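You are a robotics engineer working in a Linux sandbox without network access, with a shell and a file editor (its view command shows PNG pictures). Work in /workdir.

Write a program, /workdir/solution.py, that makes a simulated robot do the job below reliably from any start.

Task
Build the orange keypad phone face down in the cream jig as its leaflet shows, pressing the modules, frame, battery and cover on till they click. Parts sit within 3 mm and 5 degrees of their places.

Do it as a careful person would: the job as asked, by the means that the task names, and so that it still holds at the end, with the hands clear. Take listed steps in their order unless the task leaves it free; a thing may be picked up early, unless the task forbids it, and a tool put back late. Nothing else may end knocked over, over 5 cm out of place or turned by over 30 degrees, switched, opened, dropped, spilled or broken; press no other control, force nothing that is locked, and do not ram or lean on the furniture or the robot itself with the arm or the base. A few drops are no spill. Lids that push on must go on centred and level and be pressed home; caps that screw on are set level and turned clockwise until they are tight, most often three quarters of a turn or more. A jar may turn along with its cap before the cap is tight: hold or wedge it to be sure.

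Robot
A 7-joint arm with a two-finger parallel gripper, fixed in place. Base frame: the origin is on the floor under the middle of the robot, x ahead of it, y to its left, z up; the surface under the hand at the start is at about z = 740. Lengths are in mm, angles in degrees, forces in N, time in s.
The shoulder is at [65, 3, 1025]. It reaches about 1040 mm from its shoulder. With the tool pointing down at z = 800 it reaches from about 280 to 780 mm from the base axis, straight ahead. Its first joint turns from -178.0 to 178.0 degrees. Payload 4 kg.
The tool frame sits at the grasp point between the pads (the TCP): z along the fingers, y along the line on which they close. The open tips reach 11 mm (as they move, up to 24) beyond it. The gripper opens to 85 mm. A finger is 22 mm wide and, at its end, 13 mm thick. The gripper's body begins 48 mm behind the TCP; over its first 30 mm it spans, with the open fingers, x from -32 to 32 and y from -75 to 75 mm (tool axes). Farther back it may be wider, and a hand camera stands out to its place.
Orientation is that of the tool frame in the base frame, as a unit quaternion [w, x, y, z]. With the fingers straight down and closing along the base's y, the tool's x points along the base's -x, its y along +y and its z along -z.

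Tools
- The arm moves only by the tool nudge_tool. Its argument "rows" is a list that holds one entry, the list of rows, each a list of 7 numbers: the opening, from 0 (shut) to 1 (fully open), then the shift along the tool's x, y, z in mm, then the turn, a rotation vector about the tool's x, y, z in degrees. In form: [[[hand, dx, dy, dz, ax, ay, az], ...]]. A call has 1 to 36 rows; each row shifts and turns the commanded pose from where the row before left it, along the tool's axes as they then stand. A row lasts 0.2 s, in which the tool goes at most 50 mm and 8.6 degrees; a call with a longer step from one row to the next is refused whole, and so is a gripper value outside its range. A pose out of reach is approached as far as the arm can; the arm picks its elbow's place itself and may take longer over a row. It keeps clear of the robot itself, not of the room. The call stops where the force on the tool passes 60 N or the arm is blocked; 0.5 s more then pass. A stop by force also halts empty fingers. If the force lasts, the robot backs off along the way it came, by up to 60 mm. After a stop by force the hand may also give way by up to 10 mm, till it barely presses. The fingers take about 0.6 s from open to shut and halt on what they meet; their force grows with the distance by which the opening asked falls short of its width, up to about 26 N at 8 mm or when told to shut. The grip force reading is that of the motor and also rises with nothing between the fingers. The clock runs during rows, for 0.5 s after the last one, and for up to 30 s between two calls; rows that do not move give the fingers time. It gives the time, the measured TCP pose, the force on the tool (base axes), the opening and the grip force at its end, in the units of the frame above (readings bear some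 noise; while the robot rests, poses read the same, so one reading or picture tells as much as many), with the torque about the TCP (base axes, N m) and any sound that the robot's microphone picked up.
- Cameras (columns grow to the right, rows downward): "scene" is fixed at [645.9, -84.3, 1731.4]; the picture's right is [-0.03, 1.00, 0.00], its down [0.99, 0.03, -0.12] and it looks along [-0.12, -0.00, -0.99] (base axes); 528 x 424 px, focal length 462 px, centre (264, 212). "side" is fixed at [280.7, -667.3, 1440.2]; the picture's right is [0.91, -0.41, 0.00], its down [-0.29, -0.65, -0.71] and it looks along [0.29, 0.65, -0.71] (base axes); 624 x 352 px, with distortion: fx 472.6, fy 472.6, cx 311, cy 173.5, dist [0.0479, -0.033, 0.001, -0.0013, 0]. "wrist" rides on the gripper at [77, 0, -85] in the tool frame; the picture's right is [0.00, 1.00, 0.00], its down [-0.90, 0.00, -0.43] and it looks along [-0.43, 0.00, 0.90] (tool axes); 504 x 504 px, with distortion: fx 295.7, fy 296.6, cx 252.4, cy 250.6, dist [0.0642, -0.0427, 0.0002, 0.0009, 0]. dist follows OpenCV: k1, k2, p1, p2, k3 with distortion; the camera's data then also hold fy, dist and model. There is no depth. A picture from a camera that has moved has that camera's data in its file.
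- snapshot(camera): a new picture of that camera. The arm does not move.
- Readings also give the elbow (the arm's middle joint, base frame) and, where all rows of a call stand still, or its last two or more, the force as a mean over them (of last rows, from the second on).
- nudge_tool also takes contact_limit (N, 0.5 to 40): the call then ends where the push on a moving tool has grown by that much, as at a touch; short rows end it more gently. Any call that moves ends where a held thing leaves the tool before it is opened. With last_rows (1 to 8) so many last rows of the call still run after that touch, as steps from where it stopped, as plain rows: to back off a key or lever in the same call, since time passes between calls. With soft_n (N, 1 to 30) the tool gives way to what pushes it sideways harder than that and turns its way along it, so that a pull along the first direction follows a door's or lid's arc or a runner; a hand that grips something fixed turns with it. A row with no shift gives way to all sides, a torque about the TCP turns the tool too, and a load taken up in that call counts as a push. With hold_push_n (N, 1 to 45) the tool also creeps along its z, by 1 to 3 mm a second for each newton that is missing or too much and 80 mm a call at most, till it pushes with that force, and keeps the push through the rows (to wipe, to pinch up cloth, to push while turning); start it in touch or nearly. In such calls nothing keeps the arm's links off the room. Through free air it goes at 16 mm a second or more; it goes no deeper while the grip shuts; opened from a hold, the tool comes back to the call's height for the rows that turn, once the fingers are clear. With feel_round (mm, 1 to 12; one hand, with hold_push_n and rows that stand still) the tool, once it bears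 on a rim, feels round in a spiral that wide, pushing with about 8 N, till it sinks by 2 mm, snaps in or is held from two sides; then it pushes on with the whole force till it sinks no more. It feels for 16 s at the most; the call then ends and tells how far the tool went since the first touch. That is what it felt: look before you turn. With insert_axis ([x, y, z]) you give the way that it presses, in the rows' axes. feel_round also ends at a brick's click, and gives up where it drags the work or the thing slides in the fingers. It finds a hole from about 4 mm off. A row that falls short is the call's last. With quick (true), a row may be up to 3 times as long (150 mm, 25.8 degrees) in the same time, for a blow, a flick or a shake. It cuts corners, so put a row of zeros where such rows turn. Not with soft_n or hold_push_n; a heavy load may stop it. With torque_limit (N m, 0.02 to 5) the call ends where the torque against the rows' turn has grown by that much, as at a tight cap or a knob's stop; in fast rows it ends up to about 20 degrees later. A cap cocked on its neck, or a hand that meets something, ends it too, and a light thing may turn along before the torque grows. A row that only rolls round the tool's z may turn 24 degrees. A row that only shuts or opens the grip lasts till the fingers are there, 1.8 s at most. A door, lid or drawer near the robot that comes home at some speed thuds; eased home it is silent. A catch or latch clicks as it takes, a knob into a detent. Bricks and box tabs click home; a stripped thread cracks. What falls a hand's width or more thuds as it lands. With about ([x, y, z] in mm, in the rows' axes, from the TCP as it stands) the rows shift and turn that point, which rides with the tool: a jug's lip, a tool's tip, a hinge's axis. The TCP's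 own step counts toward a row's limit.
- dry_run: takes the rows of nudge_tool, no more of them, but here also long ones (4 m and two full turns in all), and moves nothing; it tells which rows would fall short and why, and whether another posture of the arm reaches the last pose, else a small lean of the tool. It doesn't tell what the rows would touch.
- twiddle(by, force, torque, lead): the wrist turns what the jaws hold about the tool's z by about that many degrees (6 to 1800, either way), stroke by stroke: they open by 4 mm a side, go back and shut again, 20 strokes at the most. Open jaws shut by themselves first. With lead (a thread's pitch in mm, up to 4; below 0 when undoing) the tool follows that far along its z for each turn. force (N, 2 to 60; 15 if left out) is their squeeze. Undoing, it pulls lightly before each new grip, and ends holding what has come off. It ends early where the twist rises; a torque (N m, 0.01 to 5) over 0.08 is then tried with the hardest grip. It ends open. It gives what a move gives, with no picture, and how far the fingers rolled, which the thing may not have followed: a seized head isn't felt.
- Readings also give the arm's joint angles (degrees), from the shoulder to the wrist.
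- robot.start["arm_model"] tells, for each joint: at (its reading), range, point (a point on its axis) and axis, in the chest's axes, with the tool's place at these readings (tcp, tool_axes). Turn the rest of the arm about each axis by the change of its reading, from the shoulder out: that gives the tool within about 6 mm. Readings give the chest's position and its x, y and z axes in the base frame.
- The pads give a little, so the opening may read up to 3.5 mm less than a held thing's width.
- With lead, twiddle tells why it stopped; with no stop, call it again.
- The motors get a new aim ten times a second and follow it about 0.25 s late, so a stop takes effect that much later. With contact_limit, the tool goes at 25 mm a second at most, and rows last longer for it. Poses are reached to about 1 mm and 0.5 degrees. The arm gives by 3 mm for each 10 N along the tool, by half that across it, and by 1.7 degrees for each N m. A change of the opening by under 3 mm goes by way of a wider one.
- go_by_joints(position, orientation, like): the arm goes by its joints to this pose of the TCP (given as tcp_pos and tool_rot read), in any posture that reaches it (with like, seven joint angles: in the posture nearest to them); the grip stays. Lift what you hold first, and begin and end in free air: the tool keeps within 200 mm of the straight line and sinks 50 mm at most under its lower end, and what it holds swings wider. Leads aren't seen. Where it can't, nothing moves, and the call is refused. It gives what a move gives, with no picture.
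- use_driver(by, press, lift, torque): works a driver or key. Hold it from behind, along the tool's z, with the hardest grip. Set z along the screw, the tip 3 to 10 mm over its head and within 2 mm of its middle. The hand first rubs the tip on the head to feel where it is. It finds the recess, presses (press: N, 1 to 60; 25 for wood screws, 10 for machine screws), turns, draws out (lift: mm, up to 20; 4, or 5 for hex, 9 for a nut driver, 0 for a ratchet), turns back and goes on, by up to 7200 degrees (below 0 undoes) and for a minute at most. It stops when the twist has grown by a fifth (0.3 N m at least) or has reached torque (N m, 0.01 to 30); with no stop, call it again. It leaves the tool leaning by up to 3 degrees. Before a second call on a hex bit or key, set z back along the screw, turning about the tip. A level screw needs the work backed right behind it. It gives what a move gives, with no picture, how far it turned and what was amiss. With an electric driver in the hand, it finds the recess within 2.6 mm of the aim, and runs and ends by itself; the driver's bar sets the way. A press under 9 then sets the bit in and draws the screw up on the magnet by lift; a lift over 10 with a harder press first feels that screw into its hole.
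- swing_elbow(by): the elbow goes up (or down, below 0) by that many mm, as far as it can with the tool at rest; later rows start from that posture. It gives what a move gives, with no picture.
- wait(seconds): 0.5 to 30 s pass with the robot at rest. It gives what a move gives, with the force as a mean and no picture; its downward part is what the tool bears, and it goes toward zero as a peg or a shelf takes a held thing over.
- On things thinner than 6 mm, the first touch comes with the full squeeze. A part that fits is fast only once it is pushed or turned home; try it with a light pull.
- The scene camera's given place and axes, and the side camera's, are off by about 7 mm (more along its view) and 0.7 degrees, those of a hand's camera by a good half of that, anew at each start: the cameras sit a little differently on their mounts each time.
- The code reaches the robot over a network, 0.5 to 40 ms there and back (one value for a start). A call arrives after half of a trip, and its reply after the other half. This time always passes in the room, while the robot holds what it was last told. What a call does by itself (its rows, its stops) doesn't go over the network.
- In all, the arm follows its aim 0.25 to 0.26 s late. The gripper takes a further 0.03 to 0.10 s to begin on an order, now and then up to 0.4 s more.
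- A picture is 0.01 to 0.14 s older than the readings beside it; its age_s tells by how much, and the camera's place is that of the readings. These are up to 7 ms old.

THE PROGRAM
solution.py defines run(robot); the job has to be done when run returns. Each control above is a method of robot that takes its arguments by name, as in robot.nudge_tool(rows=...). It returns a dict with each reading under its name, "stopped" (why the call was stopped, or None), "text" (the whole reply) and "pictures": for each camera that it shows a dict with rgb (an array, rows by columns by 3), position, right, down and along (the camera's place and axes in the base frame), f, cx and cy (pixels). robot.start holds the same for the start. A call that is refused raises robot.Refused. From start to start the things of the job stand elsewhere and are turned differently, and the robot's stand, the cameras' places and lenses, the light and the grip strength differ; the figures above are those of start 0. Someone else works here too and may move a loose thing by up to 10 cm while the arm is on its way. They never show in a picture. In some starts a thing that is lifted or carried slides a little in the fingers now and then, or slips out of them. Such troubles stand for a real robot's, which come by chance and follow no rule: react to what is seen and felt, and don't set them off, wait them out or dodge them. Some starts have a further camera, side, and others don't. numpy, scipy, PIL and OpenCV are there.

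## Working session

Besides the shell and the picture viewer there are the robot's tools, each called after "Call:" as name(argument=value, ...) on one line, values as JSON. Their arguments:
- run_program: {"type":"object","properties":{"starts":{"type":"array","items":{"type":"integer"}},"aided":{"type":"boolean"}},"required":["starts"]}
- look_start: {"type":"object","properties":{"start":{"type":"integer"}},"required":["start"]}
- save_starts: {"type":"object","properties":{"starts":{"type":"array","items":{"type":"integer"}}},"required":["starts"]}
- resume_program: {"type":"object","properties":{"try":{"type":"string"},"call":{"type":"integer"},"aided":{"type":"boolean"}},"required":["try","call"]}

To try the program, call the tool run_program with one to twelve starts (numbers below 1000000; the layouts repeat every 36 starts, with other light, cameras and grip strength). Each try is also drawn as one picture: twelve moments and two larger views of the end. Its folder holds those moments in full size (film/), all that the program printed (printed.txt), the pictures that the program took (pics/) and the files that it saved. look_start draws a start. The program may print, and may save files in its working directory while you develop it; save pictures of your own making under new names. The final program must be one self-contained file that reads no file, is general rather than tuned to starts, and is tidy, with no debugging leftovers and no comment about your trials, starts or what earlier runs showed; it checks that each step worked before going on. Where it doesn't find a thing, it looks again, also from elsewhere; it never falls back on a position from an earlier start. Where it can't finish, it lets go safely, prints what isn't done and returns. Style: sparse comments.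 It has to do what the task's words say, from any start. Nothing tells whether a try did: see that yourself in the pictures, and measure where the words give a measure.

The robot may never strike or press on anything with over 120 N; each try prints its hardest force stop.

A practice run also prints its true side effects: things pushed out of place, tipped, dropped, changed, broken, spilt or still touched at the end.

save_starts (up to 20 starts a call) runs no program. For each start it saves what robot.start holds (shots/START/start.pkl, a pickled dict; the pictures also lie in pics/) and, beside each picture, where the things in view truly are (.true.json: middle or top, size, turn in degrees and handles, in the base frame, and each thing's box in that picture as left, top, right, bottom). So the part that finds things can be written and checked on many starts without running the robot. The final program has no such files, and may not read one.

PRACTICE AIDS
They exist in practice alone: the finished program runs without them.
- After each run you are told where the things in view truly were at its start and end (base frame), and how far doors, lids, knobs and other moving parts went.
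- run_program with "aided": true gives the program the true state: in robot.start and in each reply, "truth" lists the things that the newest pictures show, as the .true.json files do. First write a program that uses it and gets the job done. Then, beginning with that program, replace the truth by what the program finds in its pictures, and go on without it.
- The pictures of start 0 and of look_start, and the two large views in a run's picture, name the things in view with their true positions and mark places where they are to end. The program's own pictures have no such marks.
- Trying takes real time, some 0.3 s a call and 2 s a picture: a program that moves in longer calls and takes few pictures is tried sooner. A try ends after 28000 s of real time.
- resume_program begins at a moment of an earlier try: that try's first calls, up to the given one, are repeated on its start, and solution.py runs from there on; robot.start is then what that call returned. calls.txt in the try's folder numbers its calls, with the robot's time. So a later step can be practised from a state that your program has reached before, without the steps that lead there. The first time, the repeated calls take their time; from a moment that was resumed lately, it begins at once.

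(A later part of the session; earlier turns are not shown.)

```bash
cd /workdir && cat src/a_head.py src/b_shapes.py
```

```text
"""Assembles the keypad phone in its jig, guided by the wrist camera and by touch.

Lengths are in mm and angles in degrees. A pose is a 4 x 4 matrix. A part's own frame has its
origin under its middle, y towards the phone's top end and z up.
"""
import functools
import itertools
import math
import operator

import cv2
import numpy as np
from scipy import fft
from scipy.spatial.transform import Rotation

first = operator.itemgetter(0)


# ---------------------------------------------------------------- geometry

def pose(x=0.0, y=0.0, z=0.0, rx=0.0, ry=0.0, rz=0.0):
    T = np.eye(4)
    T[:3, :3] = Rotation.from_rotvec([rx, ry, rz], degrees=True).as_matrix()
    T[:3, 3] = x, y, z
    return T


def inv(T):
    return np.linalg.inv(T)


def apply(T, points):
    return np.asarray(points) @ T[:3, :3].T + T[:3, 3]


def turn_of(T):
    return Rotation.from_matrix(T[:3, :3]).as_rotvec(degrees=True)


def yaw_of(T):
    return math.degrees(math.atan2(T[1, 0] - T[0, 1], T[0, 0] + T[1, 1]))


def tilt_of(T):
    return math.degrees(math.acos(np.clip(T[2, 2], -1, 1)))


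def wrap(angle, period=360):
    return (angle + period / 2) % period - period / 2


def shifted(T, dx=0.0, dy=0.0, dz=0.0):
    return pose(dx, dy, dz) @ T


def raised(T, z):
    return shifted(T, dz=max(0.0, z - T[2, 3]))


def gap(A, B):
    return float(np.linalg.norm(A[:2, 3] - B[:2, 3]))


# ---------------------------------------------------------------- what the things look like

COLOURS = {
    "orange": (222, 120, 52), "gold": (195, 155, 65), "blue": (68, 98, 145), "green": (76, 112, 92),
    "white": (205, 198, 185), "cream": (215, 203, 178), "silver": (180, 176, 170), "grey": (135, 131, 125),
    "smoke": (80, 76, 73), "dark": (58, 55, 52), "metal": None, "gloss": None, "hole": None,
}


class Face:
    """A level rounded rectangle, with a wall that runs down from its edge."""

    def __init__(self, colour, x, y, z, w, h=None, r=0.0, wall=0.0, sharp=True):
        self.colour, self.x, self.y, self.z, self.wall, self.sharp = colour, x, y, z, wall, sharp
        self.w, self.h, self.r = (w, w, w / 2) if h is None else (w, h, r)

    def distance(self, xy):
        q = np.abs(xy - (self.x, self.y)) - (self.w / 2 - self.r, self.h / 2 - self.r)
        return np.linalg.norm(np.maximum(q, 0), axis=-1) + np.minimum(q.max(-1), 0) - self.r

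    def outline(self, step):
        a, b = self.w / 2 - self.r, self.h / 2 - self.r
        trim = 0.0 if self.r else 0.6
        points, normals = [], []
        for k, (along, out) in enumerate([(b, a), (a, b), (b, a), (a, b)]):
            n = np.array([math.cos(k * math.pi / 2), math.sin(k * math.pi / 2)])
            t = np.array([-n[1], n[0]])
            count = round(2 * (along - trim) / step)
            for s in (np.arange(count) + 0.5) / max(count, 1):
                points.append(n * (out + self.r) + t * (along - trim) * (2 * s - 1))
                normals.append(n)
            count = round(self.r * math.pi / 2 / step) if self.r > 1.4 else 0
            for s in (np.arange(count) + 0.5) / max(count, 1) * math.pi / 2:
                m = n * math.cos(s) + t * math.sin(s)
                points.append(n * out + t * along + m * self.r)
                normals.append(m)
        return np.array(points) + (self.x, self.y), np.array(normals)


class Shape:
    """Faces in painting order, the first one being the outline, and the edge points that they give."""

    def __init__(self, height, period, *faces):
        self.height, self.period, self.faces = height, period, faces
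        self.w, self.h, self.top, self.distance = faces[0].w, faces[0].h, faces[0].z, faces[0].distance
        self.corners = np.array([(x * self.w / 2, y * self.h / 2, z) for x in (-1, 1) for y in (-1, 1) for z in (0, height)])
        self.grid = np.array([(x * self.w, y * self.h, 0) for x in np.linspace(-0.5, 0.5, 5) for y in np.linspace(-0.5, 0.5, 11)])
        self.small, self.long = self.h < 30, self.h > 100
        rows = []
        for i, face in enumerate(faces):
            if not face.sharp:
                continue
            step = float(np.clip((face.w + face.h) / 24, 0.8, 2.0))
            for p, n in zip(*face.outline(step)):
                if any(f.distance(p) < 0.3 for f in faces[i + 1:]):
                    continue
                beside = [f.colour for f in faces[:i] if f.distance(p + 0.7 * n) < 0]
                inner, outer = COLOURS[face.colour], COLOURS[beside[-1]] if beside else None
                change = np.subtract(outer, inner) if inner and outer else np.zeros(3)
                side = -1 if face.colour == "hole" else 1
                rows.append([*p, face.z, *(side * n), 0, *(side * change / (np.linalg.norm(change) + 1e-9)), face.wall, i])
        rows = np.array(rows)
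        self.points, self.normals, self.changes = rows[:, :3], rows[:, 3:6], rows[:, 6:9]
        self.walls, self.owner = rows[:, 9], rows[:, 10].astype(int)

        xy = np.dstack(np.meshgrid(np.linspace(-0.5, 0.5, 41) * self.w, np.linspace(-0.5, 0.5, 41) * self.h)).reshape(-1, 2)
        index = self.paint(xy)
        plain = np.min([np.abs(face.distance(xy)) for face in faces], axis=0) > 0.6
        plain &= (index >= 0) & np.array([COLOURS[face.colour] is not None for face in faces])[index]
        self.spots = np.c_[xy, np.array([face.z for face in faces])[index]][plain]
        self.spot_colours = np.array([face.colour for face in faces])[index[plain]]

    def paint(self, xy):
        """Index of the face that shows at each place, -1 outside."""
        index = np.full(xy.shape[:-1], -1)
        for i, face in enumerate(self.faces):
            index[face.distance(xy) < 0] = i
        return index


SHAPES = {
    "jig": Shape(
        8, 360, Face("cream", 0, 0, 7.2, 96, 176, 5, wall=7),
        *[Face("metal", x, y, 8.3, 7) for x in (-41, 41) for y in (-80.5, 80.5)],
        Face("grey", 0, -77.5, 8, 64, 5, sharp=False)),
    "housing": Shape(
        10, 360, Face("orange", 0, 0, 4.5, 56, 128, 7, wall=0.5),
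        Face("hole", 0, -32.2, 1.9, 37.5, 47.3, wall=0.8), Face("gloss", 0, 22.45, 2.1, 33.7, 38.7)),
    "keypad": Shape(
        6, 360, Face("white", 0, 0, 6, 40, 50, 1.5, wall=0.6),
        *[Face("dark", x, y, 6.1, 4.6) for x in (-11.8, 0, 11.8) for y in (3.2, -4.2, -11.6, -19)],
        Face("dark", -13.3, 15, 6.1, 4.6), Face("dark", 13.3, 15, 6.1, 4.6),
        Face("dark", 0, 15.2, 6.1, 13.3), Face("white", 0, 15.2, 6.1, 10.5)),
    "display": Shape(
        4, 360, Face("silver", 0, 0, 4.1, 40, 46, wall=4), Face("metal", 0, 13.3, 4.1, 27.7, 8.5),
        Face("gold", 0, -14.1, 4.1, 17.4, 17.6), Face("dark", 0, -5.5, 4.1, 16, 4)),
    "earpiece": Shape(
        4, 180, Face("blue", 0, 0, 4, 15.8, 7.8, 1, wall=4),
        Face("gold", -4.5, 0, 4.2, 2.9, 4), Face("gold", 4.5, 0, 4.2, 2.9, 4)),
    "board": Shape(
        3, 360, Face("green", 0, 0, 1.2, 50.6, 117.8, 1.5, wall=1.2),
        Face("metal", 0, -6.9, 2.3, 27.8, 17.8), *[Face("metal", x, -30.4, 2.3, 14.8, 16.8) for x in (-9.5, 9.5)],
        Face("hole", -22.6, -3.8, 1.2, 3.1), Face("hole", 22.6, 54, 1.2, 3.1),
        Face("dark", 0, 26.6, 2.6, 28.4), Face("green", 0, 26.6, 2.4, 24.6),
        Face("dark", -10.5, 50.1, 2.6, 15.4, 15.4, 1.5), Face("green", -10.5, 50.1, 2.4, 12.6, 12.6),
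        Face("white", 10.5, 50.1, 2.6, 17.8), Face("green", 10.5, 50.1, 2.4, 14.6),
        Face("dark", 0, -52.8, 2.6, 21.4, 10.4, 1.5), Face("green", 0, -52.8, 2.4, 18.5, 7.5)),
    "speaker": Shape(7, 0, Face("dark", 0, 0, 4.4, 23.4, wall=5.5), Face("metal", 0, 0, 6.6, 9.1)),
    "buzzer": Shape(5, 180, Face("gold", 0, 0, 4.1, 18.2, 6.6, 1, wall=3), Face("dark", 0, 0, 5.1, 7.1, 7.5)),
    "camera": Shape(8, 90, Face("dark", 0, 0, 5.6, 11.7, 11.7, 1, wall=5.5), Face("gloss", 0, 0, 8.1, 4.6)),
    "lamp": Shape(8, 0, Face("white", 0, 0, 7.8, 13.3), Face("gold", 0, 0, 8.2, 4.7)),
    "frame": Shape(
        14, 360, Face("smoke", 0, 0, 12.2, 56, 128, 7, wall=12),
        Face("hole", 0, -17.9, 12.2, 41, 57.2), Face("hole", 0, 50, 12.2, 37.6, 18),
        *[Face("gold", x, 13, 12.3, 2.6, 3.7) for x in (-14, -10, -6)],
        *[Face("grey", 0, y, 12.2, 18, 1.3) for y in (20.5, 24, 27.5, 31)]),
    "battery": Shape(
        9, 360, Face("white", 0, 0, 9, 39.8, 55.3, 1.5), Face("blue", 0, 8.6, 9.2, 38.6, 12.1),
        *[Face("gold", x, 25.7, 9.2, 2.6, 3.7) for x in (-14, -10, -6)],
        Face("grey", 0, -16.5, 9, 23, 8, sharp=False)),
    "cover": Shape(
        4, 360, Face("orange", 0, 0, 3.8, 56, 128, 7, wall=4),
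        Face("hole", -10.5, 50, 3.8, 9, wall=1), Face("hole", 10.5, 50, 3.8, 12.5, wall=1),
        *[Face("dark", 0, y, 3.8, 18, 1.3) for y in (20.5, 24, 27.5, 31)]),
}
UNDERSIDE = Shape(
    12.2, 360, Face("smoke", 0, 0, 12.2, 56, 128, 7, wall=12),
    Face("hole", 0, 17.9, 1, 41, 57.2), Face("hole", 0, -50, 1, 37.6, 18),
    *[Face("smoke", 0, y, 7.2, 42, 4) for y in (-10.1, 45.6)])
FLIP = pose(z=12.2, rx=180)
# How parts look when they lie upside down, and on their sides.
UPSET = {
    "frame": [UNDERSIDE],
    "earpiece": [Shape(4, 180, Face("blue", 0, 0, 4, 15.8, 7.8, 1, wall=4)),
                 Shape(8, 180, Face("blue", 0, 0, 8, 15.8, 4, wall=8))],
    "speaker": [Shape(7, 0, Face("dark", 0, 0, 6.8, 23.6, wall=4.5)),
                Shape(24, 180, Face("dark", 0, 0, 17, 23.4, 5, wall=8))],
    "buzzer": [Shape(5, 180, Face("gold", 0, 0, 5, 18.2, 6.8, 1, wall=4)),
               Shape(7, 180, Face("gold", 0, 0, 7, 18.2, 4.3, wall=7), Face("dark", 0, 0, 7, 7.1, 4.5, sharp=False))],
    "camera": [Shape(8, 90, Face("dark", 0, 0, 8, 11.8, 11.8, 1, wall=5.5)),
               Shape(12, 180, Face("dark", 0, 0, 12, 11.8, 5.6, wall=12))],
    "lamp": [Shape(8, 0, Face("silver", 0, 0, 8, 13.6, wall=7)),
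             Shape(14, 180, Face("silver", 0, 0, 10, 13.6, 7.8, wall=5))],
}
```

```bash
cd /workdir && cat src/c_view.py src/c_w_search.py
```

```text
# ---------------------------------------------------------------- wrist pictures

CAMERA = np.array([[0, -0.9028, -0.43, 77], [1, 0, 0, 0], [0, -0.43, 0.9028, -85], [0, 0, 0, 1]])


def tip_reach(opening):
    """How far the fingertips reach beyond the TCP."""
    return float(np.interp(opening, [0, 12.5, 25, 38, 51, 58, 65, 75, 85.4],
                           [23.9, 24.2, 23.8, 22.7, 20.8, 19.5, 17.7, 14.7, 10.7]))


class Mount:
    """Where the camera really sits on the tool."""

    def __init__(self):
        self.place = CAMERA


class View:
    def __init__(self, picture, tcp, opening, mount):
        u, _, vt = np.linalg.svd(np.array([picture["right"], picture["down"], picture["along"]]).T)
        self.tool = pose(*tcp)
        self.tool[:3, :3] = u @ vt @ CAMERA[:3, :3].T
        self.opening, self.mount = opening, mount
        self.focal = np.array([picture["f"], picture.get("fy", picture["f"])])
        self.centre = np.array([picture["cx"], picture["cy"]]) - 0.5
        self.dist = picture.get("dist", np.zeros(5))
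        self.image = cv2.GaussianBlur(np.asarray(picture["rgb"], np.float32), (0, 0), 0.7)
        self.gain = float(np.median(self.image[:len(self.image) // 2])) / 120

    @property
    def camera(self):
        return self.tool @ self.mount.place

    def project(self, points):
        q = apply(inv(self.camera), points)
        depth = np.maximum(q[..., 2], 1e-3)
        x, y = np.clip(q[..., 0] / depth, -1.3, 1.3), np.clip(q[..., 1] / depth, -1.3, 1.3)
        k1, k2, p1, p2 = self.dist[:4]
        r = x * x + y * y
        g = 1 + r * (k1 + r * k2)
        return np.stack([x * g + 2 * p1 * x * y + p2 * (r + 2 * x * x),
                         y * g + 2 * p2 * x * y + p1 * (r + 2 * y * y)], -1) * self.focal + self.centre

    def sees(self, points, margin=1.0):
        """Which points lie in the picture and not behind the hand."""
        uv = self.project(points)
        rows, cols = self.image.shape[:2]
        seen = (uv[..., 0] > 4) & (uv[..., 0] < cols - 5) & (uv[..., 1] > 4) & (uv[..., 1] < rows * 0.86)
        eye = self.mount.place[:3, 3]
        ray = apply(inv(self.tool), points) - eye
        half, tip = self.opening / 2, tip_reach(self.opening)
        for x in (11, 4, -4, -11):
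            s = (x + margin * np.sign(x) - eye[0]) / np.minimum(ray[..., 0], -1e-6)
            y, rise = np.abs(eye[1] + s * ray[..., 1]), tip - eye[2] - s * ray[..., 2]
            seen &= ~((s < 1) & (rise > -margin) & (y > half - margin) & (y < half + 9 + margin + 1.2 * np.maximum(rise, 0)))
        return seen

    def sample(self, uv):
        uv = uv.astype(np.float32)
        return cv2.remap(self.image, uv[..., 0], uv[..., 1], cv2.INTER_CUBIC, borderMode=cv2.BORDER_REPLICATE)


class Edges:
    """The edges that a view shows next to those of a shape at a given pose."""

    def __init__(self, view, shape, T, reach, covered=None):
        eye = apply(inv(T), view.camera[:3, 3])
        points = shape.points.copy()
        facing = np.einsum("ij,ij->i", eye - points, shape.normals) > 0
        points[facing, 2] -= shape.walls[facing]
        keep = view.sees(apply(T, points))
        if covered is not None:
            keep &= ~covered(apply(T, points), view)
        self.view, self.points, self.owner = view, points[keep], shape.owner[keep]
        self.share = keep.mean()
        if not keep.any():
            self.pixels, self.across, self.weight = np.zeros((0, 2)), np.zeros((0, 2)), np.zeros(0)
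            return
        normals, changes = shape.normals[keep], shape.changes[keep]
        uv = view.project(apply(T, self.points))
        along = view.project(apply(T, self.points + 0.1 * np.cross([0, 0, 1], normals))) - uv
        along /= np.linalg.norm(along, axis=1, keepdims=True) + 1e-9
        self.across = along[:, ::-1] * (1, -1)
        outward = view.project(apply(T, self.points + 0.1 * normals)) - uv
        self.across *= np.sign(np.einsum("ij,ij->i", outward, self.across))[:, None]

        steps = np.arange(-reach - 1, reach + 1.01, 0.5)
        line = uv[:, None] + steps[None, :, None] * self.across[:, None]
        profile = sum(view.sample(line + k * along[:, None]) for k in (-0.8, 0, 0.8)) / 3
        slope = profile[:, 2:] - profile[:, :-2]
        known = changes.any(axis=1)[:, None]
        strength = np.where(known, np.einsum("ijk,ik->ij", slope, changes), np.linalg.norm(slope, axis=2))
        before, here, after = strength[:, :-2], strength[:, 1:-1], strength[:, 2:]
        offsets = steps[2:-2] + 0.25 * (before - after) / np.minimum(before - 2 * here + after, -1e-6)
        peak = (here >= before) & (here > after) & (here > 4)
        merit = np.where(peak, np.sqrt(np.abs(here)) * np.exp(-0.5 * (steps[2:-2] / (0.7 * reach)) ** 2), 0)
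        best = np.arange(len(uv)), merit.argmax(axis=1)
        self.weight = np.where(peak[best], np.minimum(here[best] / 25, 1), 0)
        self.pixels = uv + np.where(peak[best], offsets[best], 0)[:, None] * self.across

    def misfit(self, T):
        return np.einsum("ij,ij->i", self.view.project(apply(T, self.points)) - self.pixels, self.across)


def solve(misfit, weight, slack, softness, prior=None):
    """Robust Gauss-Newton from zero. slack is each unknown's expected spread about prior."""
    slack = np.asarray(slack, float)
    prior = np.zeros(len(slack)) if prior is None else prior
    x, free = np.zeros(len(slack)), np.flatnonzero(slack)
    r = misfit(x)
    J = np.stack([(misfit(0.01 * np.eye(len(x))[i]) - r) / 0.01 for i in free], axis=1)
    for _ in range(6):
        w = weight / (1 + ((r + J @ x[free]) / softness) ** 2) ** 2
        normal = J.T @ (J * w[:, None]) + np.diag(slack[free] ** -2)
        x[free] = np.linalg.solve(normal, prior[free] / slack[free] ** 2 - J.T @ (w * r))
    return x


LEVEL = (50, 50, 0, 0, 0, 50)
ANY_HEIGHT = (50, 50, 20, 0, 0, 50)
FREE = (50, 50, 20, 20, 20, 50)


def fit(views, shape, T, slack=LEVEL, reaches=(6, 4, 3, 2, 1.5, 1.5), covered=None):
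    """Refines a pose on the pictures' edges. Returns it with the share of edges that agree."""
    slack = np.array(slack, float)
    slack[5] *= shape.period > 0
    lift = pose(z=shape.top)
    start, agree = T, np.zeros(0)
    for reach in reaches:
        found = [Edges(view, shape, T, reach, covered) for view in views]
        weight = np.concatenate([e.weight for e in found])
        if np.count_nonzero(weight) < 12 or max(e.share for e in found) < 0.2:
            return T, 0.0

        def moved(x, T=T):
            return T @ lift @ pose(*x) @ inv(lift)

        def misfit(x):
            return np.concatenate([e.misfit(moved(x)) for e in found])

        back = inv(T @ lift) @ start @ lift
        x = solve(misfit, weight, slack, 0.6 * reach, np.r_[back[:3, 3], turn_of(back)])
        agree = (np.abs(misfit(x)) < 0.8) & (weight > 0)
        T = moved(x)
    return T, float(agree.mean())


# ---------------------------------------------------------------- searching a picture

def grain(image):
    """Edge direction at each pixel as a doubled angle, of a length that levels off with contrast."""
    level = np.log(image + 25)
    gx, gy = (cv2.Sobel(level, cv2.CV_32F, *order, ksize=3, scale=1 / 8) for order in ((1, 0), (0, 1)))
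    xx, yy, xy = (gx * gx).mean(-1), (gy * gy).mean(-1), (gx * gy).mean(-1)
    return cv2.GaussianBlur(np.dstack([xx - yy, 2 * xy]) / (xx + yy + 0.045 ** 2)[..., None], (0, 0), 0.8)


def likeness(rgb, colour, gain):
    """From 0 to 1: how well pixels pass for a named colour."""
    seen, meant = np.log(rgb / gain + 14), np.log(np.array(COLOURS[colour], np.float32) + 14)
    off = seen - meant
    light = off.mean(-1)
    if colour in ("white", "cream"):
        light = 1.5 * np.minimum(light, 0)
    elif colour == "dark":
        light = np.maximum(light, 0)
    tint = off - off.mean(-1, keepdims=True)
    vivid = np.linalg.norm(meant - meant.mean())
    miss = (light / (0.33 + 0.3 * vivid)) ** 2 + (tint ** 2).sum(-1) / (0.13 + 0.25 * vivid) ** 2
    return np.exp(-0.5 * miss).astype(np.float32)


class Chart:
    """A view redrawn as from straight above, at one height. Rows run along y, columns along x."""

    def __init__(self, view, z, step, centre=None, radius=None):
        eye = view.camera[:3, 3]
        if centre is None:
            centre, radius = eye, 1.1 * (eye[2] - z)
        line = np.linspace(-radius, radius, 41)
        grid = np.dstack([*np.meshgrid(centre[0] + line, centre[1] + line), np.full((41, 41), z)])
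        inside = np.vstack([grid[view.sees(grid)], grid[20, 20]])[:, :2]
        self.z, self.step, self.low = z, step, inside.min(0) - radius / 20
        size = tuple(int(n) for n in (inside.max(0) + radius / 20 - self.low) / step + 4)
        fine = max(1, round(step * view.focal[0] / (eye[2] - z)))
        x, y = np.meshgrid(*[a + ((np.arange(n * fine) + 0.5) / fine - 0.5) * step for a, n in zip(self.low, size)])
        grid = np.dstack([x, y, np.full(x.shape, z)])
        self.image = cv2.resize(np.maximum(view.sample(view.project(grid)), 0), size, interpolation=cv2.INTER_AREA)
        self.seen = cv2.erode(view.sees(grid[::fine, ::fine]).astype(np.float32), np.ones((3, 3)))
        self.gain, self.layers = view.gain, {"body": 1}
        self.layers["cos"], self.layers["sin"] = grain(self.image).transpose(2, 0, 1)
        self.padded, self.spectra = [fft.next_fast_len(n + 24, True) for n in self.seen.shape], {}

    def match(self, kernels):
        """The summed correlation of named layers with their kernels."""
        total = 0
        for name, kernel in kernels.items():
            if name not in self.spectra:
                layer = self.layers[name] if name in self.layers else likeness(self.image, name, self.gain)
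                self.spectra[name] = fft.rfft2(np.float32(layer * self.seen), self.padded)
            total = total + self.spectra[name] * np.conj(fft.rfft2(kernel, self.padded))
        result = np.roll(fft.irfft2(total, self.padded), np.array(kernel.shape) // 2, (0, 1))
        return result[:self.seen.shape[0], :self.seen.shape[1]]


@functools.lru_cache(maxsize=None)
def stencil(shape, step, yaw):
    """The grain and the colour masks that a shape would show in a chart."""
    c, s = math.cos(math.radians(yaw)), math.sin(math.radians(yaw))
    half = [int((abs(a) * shape.w + abs(b) * shape.h) / 2 / step) + 4 for a, b in ((c, s), (s, c))]
    x, y = np.meshgrid(*[(np.arange(6 * n + 3) - 3 * n - 1) * step / 3 for n in half])
    index = shape.paint(np.dstack([c * x + s * y, c * y - s * x]))
    ground = (150, 150, 150) if shape.faces[0].colour in ("green", "smoke") else (110, 110, 110)
    stand_in = {"metal": (200, 200, 200), "gloss": (30, 30, 30), "hole": ground}
    paints = np.float32([COLOURS[f.colour] or stand_in[f.colour] for f in shape.faces] + [ground])

    def shrunk(image):
        return cv2.resize(np.float32(image), (2 * half[0] + 1, 2 * half[1] + 1), interpolation=cv2.INTER_AREA)

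    masks = {}
    for colour in {f.colour for f in shape.faces if COLOURS[f.colour]}:
        mask = shrunk(np.isin(index, [i for i, f in enumerate(shape.faces) if f.colour == colour])) ** 3
        masks[colour] = mask / math.sqrt(mask.sum() + 1)
    total = sum(mask.sum() for mask in masks.values())
    edges = grain(cv2.GaussianBlur(shrunk(paints[index]), (0, 0), 0.5))
    edges, body = edges / (edges ** 2).sum(), shrunk(index >= 0)
    return ({"cos": edges[..., 0], "sin": edges[..., 1]}, {k: mask / total for k, mask in masks.items()},
            {"body": body / body.sum()})


def search(chart, shape, yaw, count):
    """The best matches of a shape in a chart, as (score, pose). Among turns that look alike, that nearest to yaw."""
    stride = int(min(30, 270 * chart.step / max(shape.w, shape.h))) or 1
    spread = shape.period / 2
    best, turn = np.zeros((2, *chart.seen.shape), np.float32)
    for angle in range(round((yaw - spread) / stride), round((yaw + spread) / stride) + 1):
        outline, colour, seen = map(chart.match, stencil(shape, chart.step, angle * stride % 360))
        score = np.clip(outline, 0, 1.1) * colour / np.maximum(seen, 0.6) ** 1.3
        turn[score > best] = angle * stride
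        best = np.maximum(best, score)
    found = []
    for _ in range(count):
        row, col = np.unravel_index(best.argmax(), best.shape)
        x, y = chart.low + chart.step * np.array([col, row])
        angle = float(turn[row, col]) if shape.period else yaw
        found.append((float(best[row, col]), pose(x, y, chart.z - shape.top, rz=angle)))
        cv2.circle(best, (int(col), int(row)), int(0.4 * min(shape.w, shape.h) / chart.step) + 2, 0, -1)
    return found


def colour_match(view, shape, T):
    """How well a view shows a shape's colours at a pose, from 0 to 1. A small part has to show that of its body."""
    seen = view.sees(apply(T, shape.spots))
    rgb = np.maximum(view.sample(view.project(apply(T, shape.spots))[None])[0], 0)
    shown = {colour: likeness(rgb[seen & (shape.spot_colours == colour)], colour, view.gain)
             for colour in set(shape.spot_colours[seen])}
    if shape.faces[0].colour not in shown:
        return 0.0
    match = np.average([spots.mean() for spots in shown.values()], weights=[len(spots) ** 0.5 for spots in shown.values()])
    return float(min(match, 2 * shown[shape.faces[0].colour].mean()) if shape.small else match)


def marks_shown(views, shape, T):
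    """The share of the marks within a shape's outline that the views show clearly."""
    found = [Edges(view, shape, T, 2) for view in views]
    marks = np.concatenate([(e.weight * (np.abs(e.misfit(T)) < 1))[e.owner > 0] for e in found])
    return marks.sum() / max(len(marks), 1)


def sightings(view, shape, floor, slack, yaw=0.0, centre=None, count=2):
    """Where a view may show a shape that stands at about the height of floor, as (merit, pose), the best first."""
    step = 1.0 if shape.small else 3.0 if shape.long else 2.0
    chart = Chart(view, floor + shape.top, step, centre, 0.6 * shape.h + 30)
    reach = float(np.clip(1.6 * step * view.focal[0] / (view.camera[2, 3] - chart.z), 4, 10))
    found = []
    for score, T in search(chart, shape, yaw, count):
        if score > 0.1:
            T, agree = fit([view], shape, T, slack, (reach, 0.7 * reach, 4, 3, 2))
            found.append((math.sqrt(score * agree * colour_match(view, shape, T)), T))
    return sorted(found, key=lambda item: -item[0])


def along_sight(view, shape, T, dz):
    """The pose, higher by dz, that has a shape at the same place in the picture."""
    ray = apply(T, (0, 0, shape.top)) - view.camera[:3, 3]
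    return shifted(T, *ray * dz / ray[2])


def best_fit(views, shape, seeds, slack):
    """Fits from each seed, then from knocks to the best fit, so as not to get caught on the wrong edges."""
    def best(starts):
        return max((fit(views, shape, T, slack, (5, 4, 3, 2, 1.5, 1.5)) for T in starts), key=lambda item: item[1])

    T, agree = best(seeds)
    for _ in range(4):
        knocks = [T @ pose(rz=180)] if shape.period == 360 else []
        if slack[2]:
            knocks += [along_sight(view, shape, T, dz) for view in views for dz in (-12, -6, 6, 12)]
        for k in (-1, 1):
            knocks += [T @ pose(3 * k), T @ pose(0, 3 * k)]
            knocks += [T @ pose(z=shape.top, **{axis: (25 if shape.small else 7) * k}) @ pose(z=-shape.top) for axis in ("rx", "ry") if slack[3]]
        other, more = best(knocks)
        if more < agree + 0.01:
            break
        T, agree = other, more
    return T, agree


def stereo_fit(views, shape, sighted, slack, floors):
    """A pose from (view, pose) sightings. A thing is taken to lie flat on a floor unless another pose fits better."""
    def flat(sighted):
        return [along_sight(view, shape, pose(*seed[:3, 3], rz=yaw_of(seed)), floor - seed[2, 3])
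                for floor in floors for view, seed in sighted]

    T, agree = best_fit(views, shape, [seed for _, seed in sighted], slack)
    if shape.small:
        level, less = best_fit(views, shape, flat([(views[0], T), *sighted]), ANY_HEIGHT)
        if less > 0.6 or agree < 0.7:
            T, agree = level, less
    level, less = max((fit(views, shape, seed) for seed in flat([(views[0], T), *sighted])),
                      key=lambda item: item[1] - 0.03 * abs(item[0][2, 3] - T[2, 3]))
    note("  stereo", S(T), round(agree, 2), S(level), round(less, 2))  #D
    alike = abs(T[2, 3] - level[2, 3]) < 1.5 + shape.small and tilt_of(T) < 150 / shape.h
    return (level, less) if less > agree - (0.2 if alike else 0.08) or T[2, 3] < min(floors) - 2 else (T, agree)


def refit(view, shape, T, covered=None):
    """The pose of a level thing that is known to within a millimetre or two."""
    seeds = [T @ pose(*shift) for shift in ((0, 0), (-1, 0), (1, 0), (0, -1), (0, 1))]
    return max((fit([view], shape, seed, LEVEL, (3, 2, 1.5, 1.5), covered) for seed in seeds),
               key=lambda item: item[1] - 0.08 * gap(item[0], T))


def adjust(mount, poses, edges, softness):
    """Improves the camera's place and the poses of level things together, from edges in several views."""
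    place, names = mount.place, list(poses)

    def moved(x):
        mount.place = place @ pose(*x[:6])
        return {name: poses[name] @ pose(*row[:3], rz=row[3]) for name, row in zip(names, x[6:].reshape(-1, 4))}

    def misfit(x):
        now = moved(x)
        return np.concatenate([e.misfit(now[name]) for name, e in edges])

    weight = np.concatenate([e.weight for _, e in edges])
    return moved(solve(misfit, weight, (8, 8, 8, 1, 1, 1) + (20,) * 4 * len(names), softness))
```

```bash
cd /workdir && cat src/d_arm.py src/e_parts.py src/z_dev.py
```

```text
# ---------------------------------------------------------------- the arm

DOWNWARD = pose(rx=180)
STILL = (0, 0, 0, 0, 0, 0)
JIGGLE = [(0, 0, -0.3, 0, 0, 0), (0, 0, 0.3, 0, 0, 0)]
SHOULDER, ARM_LENGTH, WRIST_LENGTH = np.array([60, 0, 1025]), 720, 310


class Mishap(Exception):
    """A step went wrong and may be tried again."""


class Unfinished(Exception):
    """The job cannot go on."""


def heading_of(tool):
    return yaw_of(tool @ DOWNWARD)


def azimuth(point):
    return math.degrees(math.atan2(point[1] - SHOULDER[1], point[0] - SHOULDER[0]))


def overreach(tool):
    return max(0.0, np.linalg.norm(apply(tool, (0, 0, -WRIST_LENGTH)) - SHOULDER) - ARM_LENGTH)


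def strain(tool):
    return overreach(tool) + max(0.0, abs(heading_of(tool) - azimuth(tool[:3, 3])) - 125) / 4


def vantage(point, height, heading, ahead, aside=0.0):
    """A tool pose that has the camera over a point, leaning towards the robot where reach demands it."""
    tool = pose(*point, rz=heading) @ pose(ahead, aside, height) @ DOWNWARD @ pose(*-CAMERA[:3, 3])
    pivot = pose(*point, rz=azimuth(point))
    for _ in range(25):
        if overreach(tool):
            tool = pivot @ pose(ry=-1) @ inv(pivot) @ tool
    return tool


def between(A, B, share):
    """A tool pose on the way from A to B. The wrist turns the way round that its range allows."""
    ends = np.array([[*T[:3, 3], *turn_of(T @ DOWNWARD @ pose(rz=-heading_of(T))), heading_of(T)] for T in (A, B)])
    *leaning, heading = ends[0] + share * (ends[1] - ends[0])
    return pose(*leaning) @ pose(rz=heading) @ DOWNWARD


def hand_for(opening):
    return float(np.interp(opening, [0, 12.5, 24.9, 38.2, 51.2, 64.7, 85.4], [0, 0.15, 0.3, 0.45, 0.6, 0.75, 1]))


class Arm:
    """Keeps track of the commanded pose (aim), which the rows add to, beside the measured one."""

    def __init__(self, robot):
        self.robot, self.hand, self.snaps = robot, 1.0, 0
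        self.read(robot.start)
        self.aim = self.pose.copy()

    def read(self, reply):
        w, x, y, z = reply["tool_rot"]
        self.pose = pose(*reply["tcp_pos"])
        self.pose[:3, :3] = Rotation.from_quat([x, y, z, w]).as_matrix()
        self.reply, self.opening, self.stopped = reply, reply["width"], reply.get("stopped")
        self.force = np.array(reply.get("mean force", reply["wrist_force"]))
        heard = reply.get("text", "").partition("heard:")[2].split("\n")[0]
        self.snaps += "snap" in heard or "click" in heard
        note_reply(self, reply)  #D

    def face_forward(self):
        """Takes up a plain posture, with the camera on the far side of the hand."""
        self.read(self.robot.go_by_joints(position=[450, 40, 990], orientation=[0, 1, 0, 0], like=[5, 15, 0, 85, 0, 80, -5]))
        self.aim = self.pose.copy()

    def miss(self, target):
        return float(np.linalg.norm(self.pose[:3, 3] - target[:3, 3]))

    def nudge(self, steps, **options):
        for first in range(0, len(steps), 36):
            rows = [[self.hand, *map(float, step)] for step in steps[first:first + 36]]
            self.read(self.robot.nudge_tool(rows=[rows], **options))
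            for row in rows:
                self.aim = self.aim @ pose(*row[1:])
            astray = self.miss(self.aim) > 8
            if self.stopped or astray or "hold_push_n" in options:
                self.aim = self.pose.copy()
            if self.stopped or astray:
                return

    def steps(self, start, target, pace=35):
        """Rows along a straight line that start and end gently."""
        turn = 2 * np.linalg.norm(turn_of(inv(start) @ between(start, target, 0.5)))
        length = max(np.linalg.norm(target[:3, 3] - start[:3, 3]), 4.6 * turn, 1e-6)
        steps, done, stride, here = [], 0.0, 2.0, start
        while done < length - 1e-9:
            stride = min(pace, 2.5 * stride, 0.5 * (length - done) + 0.4, length - done)
            done += stride
            there = between(start, target, done / length)
            step, here = inv(here) @ there, there
            steps.append((*step[:3, 3], *turn_of(step)))
        return steps

    def move(self, *targets, pace=35, **options):
        starts = (self.aim, *targets)
        self.nudge([s for a, b in zip(starts, targets) for s in self.steps(a, b, pace)], **options)
        if self.stopped:
            raise Mishap(f"the arm stopped: {self.stopped}")

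    def withdraw(self, distance):
        """Backs away along the fingers, slowly at first."""
        self.move(self.aim @ pose(z=-4), soft_n=30, pace=2)
        self.move(self.aim @ pose(z=4 - distance), pace=8)

    def settle(self, target, tolerance, tries=40):
        """Small moves land a little differently each time: repeat them till one lands close enough."""
        def near(k):
            return np.linalg.norm(apply(inv(target), self.pose[:3, 3]) / tolerance) < 1 + (1.2 * k / tries) ** 3

        for k in range(tries):
            if near(k):
                self.nudge([STILL], soft_n=30)
                if near(k):
                    return
            self.aim[:3, 3] += (self.pose[:3, 3] - self.aim[:3, 3]) / min(k + 2, 6)
            if k < 2:
                self.aim[:3, :3] = between(self.aim, self.pose, 0.7)[:3, :3]
            self.nudge(self.steps(self.aim, target) + JIGGLE)
            if self.stopped:
                raise Mishap(f"the arm stopped: {self.stopped}")
            if np.linalg.norm(self.force) > 3:
                self.ease()
                return

    def sound(self, depth, rise):
        """Sinks slowly, by depth or till it touches something, and then rises a little."""
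        self.nudge(self.steps(self.aim, shifted(self.aim, dz=-depth), pace=0.5), contact_limit=1.5)
        note("  sound", self.stopped is not None, self.force, self.pose[2, 3])  #D
        self.move(shifted(self.aim, dz=rise), soft_n=30)

    def set_opening(self, *openings):
        """Goes through the openings one by one, so that the pads meet and leave a part slowly."""
        self.hand = hand_for(openings[-1])
        rows = [[hand_for(opening), *STILL] for opening in openings for _ in range(2)]
        self.read(self.robot.nudge_tool(rows=[rows], soft_n=30))

    def push(self, force, calls=3, **options):
        """Creeps along the fingers till they push with that force."""
        for _ in range(calls):
            self.nudge([STILL] * 6, hold_push_n=force, **options)
            if -self.force @ self.pose[:3, 2] > 0.7 * force:
                return True
        return False

    def ease(self):
        self.nudge([STILL] * 10, hold_push_n=1)
        self.move(self.aim @ pose(z=-0.5), soft_n=30)

    @property
    def tips(self):
        """Height of the fingertips."""
        return self.pose[2, 3] + self.pose[2, 2] * tip_reach(self.opening)


# ---------------------------------------------------------------- how each part is handled

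TRAY_HEIGHT, JIG_HEIGHT, NEST_HEIGHT, LEDGE_HEIGHT = 5, 8, 12, 5.7
FLOORS = (0, TRAY_HEIGHT, NEST_HEIGHT)
# Points on a finger, over the way that it closes: across it, outward from the part, and up from its tip.
FINGERTIP = np.array([(x, y, 0) for x in (-11, -5.5, 0, 5.5, 11) for y in (0, 4.5, 9, 13)])
FINGER = np.vstack([FINGERTIP, [(x, y, z) for x in (-7, 0, 7) for y, z in ((18.5, 0), (22, 15), (32, 30))]])
PAD = np.array([(x, -2.5, z) for x in range(-9, 10, 3) for z in np.arange(0, 6, 0.2)])


def on_fingers(points, tool, width):
    """Places points given like FINGER on both fingers of a tool that closes on a width."""
    return np.array([apply(tool, (points + (0, width / 2, -tip_reach(width))) * (1, side, -1)) for side in (-1, 1)])


class Grip:
    """The pads close across a width, with their tips at x, y, z of the part. A final grip serves to fit it."""

    def __init__(self, turn, x, y, z, width, lean, roll=0.0, final=False):
        self.tool = pose(x, y, z, rz=90 + turn) @ pose(rx=roll) @ pose(ry=-lean) @ pose(z=tip_reach(width)) @ DOWNWARD
        self.width, self.final = width, final
        self.label = (turn, *(round(float(v), 1) for v in (x, y, z, width, lean, roll)))  #D

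    def bite(self, shape):
        """How far the fingers reach down over the part's sides."""
        pads = on_fingers(PAD, self.tool, self.width)
        touching = (shape.distance(pads[..., :2]) < 0) & (pads[..., 2] < shape.top)
        return float((touching * PAD[:, 2]).max(axis=1).min())

    def likeness(self, other):
        same_line = abs(self.tool[:3, 1] @ other.tool[:3, 1]) > 0.9 and gap(self.tool, other.tool) < 10
        return same_line * (1 + np.allclose(self.tool[:3, :3], other.tool[:3, :3], atol=0.1))


class Part:
    """
    seat: its place in the phone. tips: the fingertips' height on it; the pads begin 2 mm above them.
    hover: the height over its seat at which it is still free. rim: the height over its seat at which the fingertips
    meet the phone. spot: a flat place to press on. spare: the part whose vacated nest serves for a change of grip.
    """

    def __init__(self, seat, tips, hover, rim, turn=0, offset=(0, 0), snaps=False, spot=None, spare=None):
        self.seat, self.tips, self.hover, self.rim = pose(*seat), tips, hover, rim
        self.turn, self.offset, self.snaps, self.spot, self.spare = turn, offset, snaps, spot, spare


PARTS = {
    "housing": Part((0, 0, 0), 0.6, 5.5, 0.0),
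    "keypad": Part((0, -31.8, 0), 2.3, 4.5, 4.3, spot=(0, 0, 6.1)),
    "display": Part((0, 22.1, 2), 0.6, 4.0, 2.4, spot=(0, 0, 4.1)),
    "earpiece": Part((0, 54, 2), 0.8, 5.0, 4.3, turn=90, spot=(0, 0, 4.2), spare="keypad"),
    "board": Part((0, 0, 6.8), -1.2, 5.0, -2.3, spot=(0, -7, 1.8)),
    "speaker": Part((0, 26.6, 7.9), 2.2, 3.5, 1.6, snaps=True, spot=(0, 0, 6.8), spare="keypad"),
    "buzzer": Part((0, -53.1, 7.8), 0.7, 3.5, 1.6, snaps=True, spot=(0, 0, 5.1), spare="keypad"),
    "camera": Part((-10.5, 50.1, 7.8), 1.9, 3.5, 1.6, offset=(0, 2), snaps=True, spot=(0, 0, 8.1), spare="keypad"),
    "lamp": Part((10.5, 50.1, 7.8), 2.8, 3.5, 1.6, turn=-55, offset=(3.3, 2.3), snaps=True, spot=(0, 0, 8.3), spare="keypad"),
    "frame": Part((0, 0, 5), 6.0, 7.0, 0.0, snaps=True, spot=(0, 25, 12.2), spare="housing"),
    "battery": Part((0, -18.2, 10.5), 5.4, 8.0, 6.7, snaps=True, spot=(0, 0, 9.1)),
    "cover": Part((0, 0, 17.9), 0.8, 4.5, 0.0, snaps=True, spot=(0, 0, 3.8), spare="housing"),
}
# The two trays, with the places of some of their nests.
TRAYS = {
    Shape(5, 180, Face("grey", 0, 0, 5, 170, 272, wall=5)):
        {"keypad": pose(-40, -95, rz=3), "display": pose(40, -95, rz=-4), "battery": pose(40, -10, rz=4)},
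    Shape(5, 180, Face("grey", 0, 0, 5, 180, 312, wall=5)):
        {"housing": pose(-45, -80), "board": pose(45, -80, rz=-2), "cover": pose(45, 80), "frame": pose(-45, 80)},
}
PEDESTALS = {name: Face("grey", 0, 0, 0, 0.72 * SHAPES[name].w, 0.72 * SHAPES[name].h) for name in PARTS}


def grip_places(name, shape):
    """Where the pads may close on a part, as (cost, turn, x, y, width, final)."""
    part, upright = PARTS[name], shape is SHAPES[name]
    if shape.long:
        for y, turn in itertools.product((0, -20, 20, -38, 38, -54, 54), (0, 180)):
            final = upright and not turn and (not y or name in ("frame", "cover") and abs(y) < 40)
            yield abs(y) / 20 + turn / 180, turn, 0, y, shape.w, final
    else:
        if upright:
            yield 0, part.turn, *part.offset, shape.h if part.turn == 90 else shape.w, True
        skews = (0, -15, 15) if shape.small and shape.period else (0,)
        for turn in range(-180, 180, 90 if shape.period else 30):
            width, length = (shape.h, shape.w) if turn % 180 and shape.period else (shape.w, shape.h if shape.period else 6)
            for share, skew in itertools.product((0, -0.3, 0.3, -0.55, 0.55, -0.8, 0.8), skews):
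                x, y, _ = apply(pose(rz=turn + skew), (0, share * (length / 2 + 8), 0))
                yield 1 + 3 * abs(share) + abs(skew) / 5, turn + skew, x, y, width, False
    if shape is SHAPES["frame"]:
        yield from [(3, turn, 0, -55.2, 17.5, False) for turn in (-90, 90)]
        yield from [(5, turn, x, -10, 7.5, False) for x in (-24.2, 24.2) for turn in (0, 180)]


def grips_for(name, shape, T):
    """The ways to take a part that lies at T, as (cost, grip), the plainest first."""
    ways = []
    for cost, turn, x, y, width, final in grip_places(name, shape):
        slope = np.degrees(np.arctan2(inv(T @ pose(rz=90 + turn))[:2, 2], T[2, 2])).round()
        leans = {0, -4, 4, -8, 8, -12, 12, -slope[0], *((-25, 25) if shape.small else ())}
        for lean, roll in itertools.product(leans, {0, *np.clip(-slope[1] / [1, 2], -15, 15)}):
            tips = PARTS[name].tips if final else min(PARTS[name].tips, 0.6)
            if name == "frame":
                tips = LEDGE_HEIGHT + 0.3 + 0.2 * abs(lean) * (width < shape.w)
            direct = final and not lean and not roll
            ways.append((cost + 4 * (not direct) + min(abs(lean), 15) / 3 + abs(roll) / 6, turn, x, y, tips, width, lean, roll, direct))
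    for cost, *way in sorted(ways, key=first):
        yield cost, Grip(*way)


import pickle, builtins
np.set_printoptions(precision=2, suppress=True, linewidth=200)
_D = {"n": 0, "calls": 0, "clock": 0, "truth": None}
_KNOWN = {'clock','tcp_pos','tool_rot','wrist_force','mean force','torque','width','grasp_force','joint angles','elbow',"joints allow a turn about the tool's z of",'chest position','chest axes'}
def S(T): return '(%.2f %.2f %.2f | %.1f %.1f %.2f)' % (*T[:3, 3], *turn_of(pose(rz=-yaw_of(T)) @ T)[:2], yaw_of(T))
def note(*a):
    with open("log.txt", "a") as f: builtins.print("%4d p%03d" % (_D["calls"], _D["n"]), *a, file=f)
def print(*a):
    note("PRINT", *a); builtins.print(*a)
def note_reply(arm, reply):
    _D["calls"] += reply.get("clock", 0) > 0
    extra = [l for l in reply.get("text", "").split("\n") if l.split(":")[0] not in _KNOWN]
    if extra and _D["calls"]: note("    !", extra, reply.get("stopped"), arm.pose[:3, 3], arm.opening)
def note_picture(bench, reply):
    picture = reply['pictures']['wrist']
    _D["n"] += 1; _D["calls"] += 1
    pickle.dump({"pictures": {"wrist": picture}, "arm": {"tcp_pos": bench.arm.pose[:3, 3], "width": bench.arm.opening}, "place": bench.mount.place, "truth": reply.get("truth")}, open("%03d.pkl" % _D["n"], "wb"))
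```

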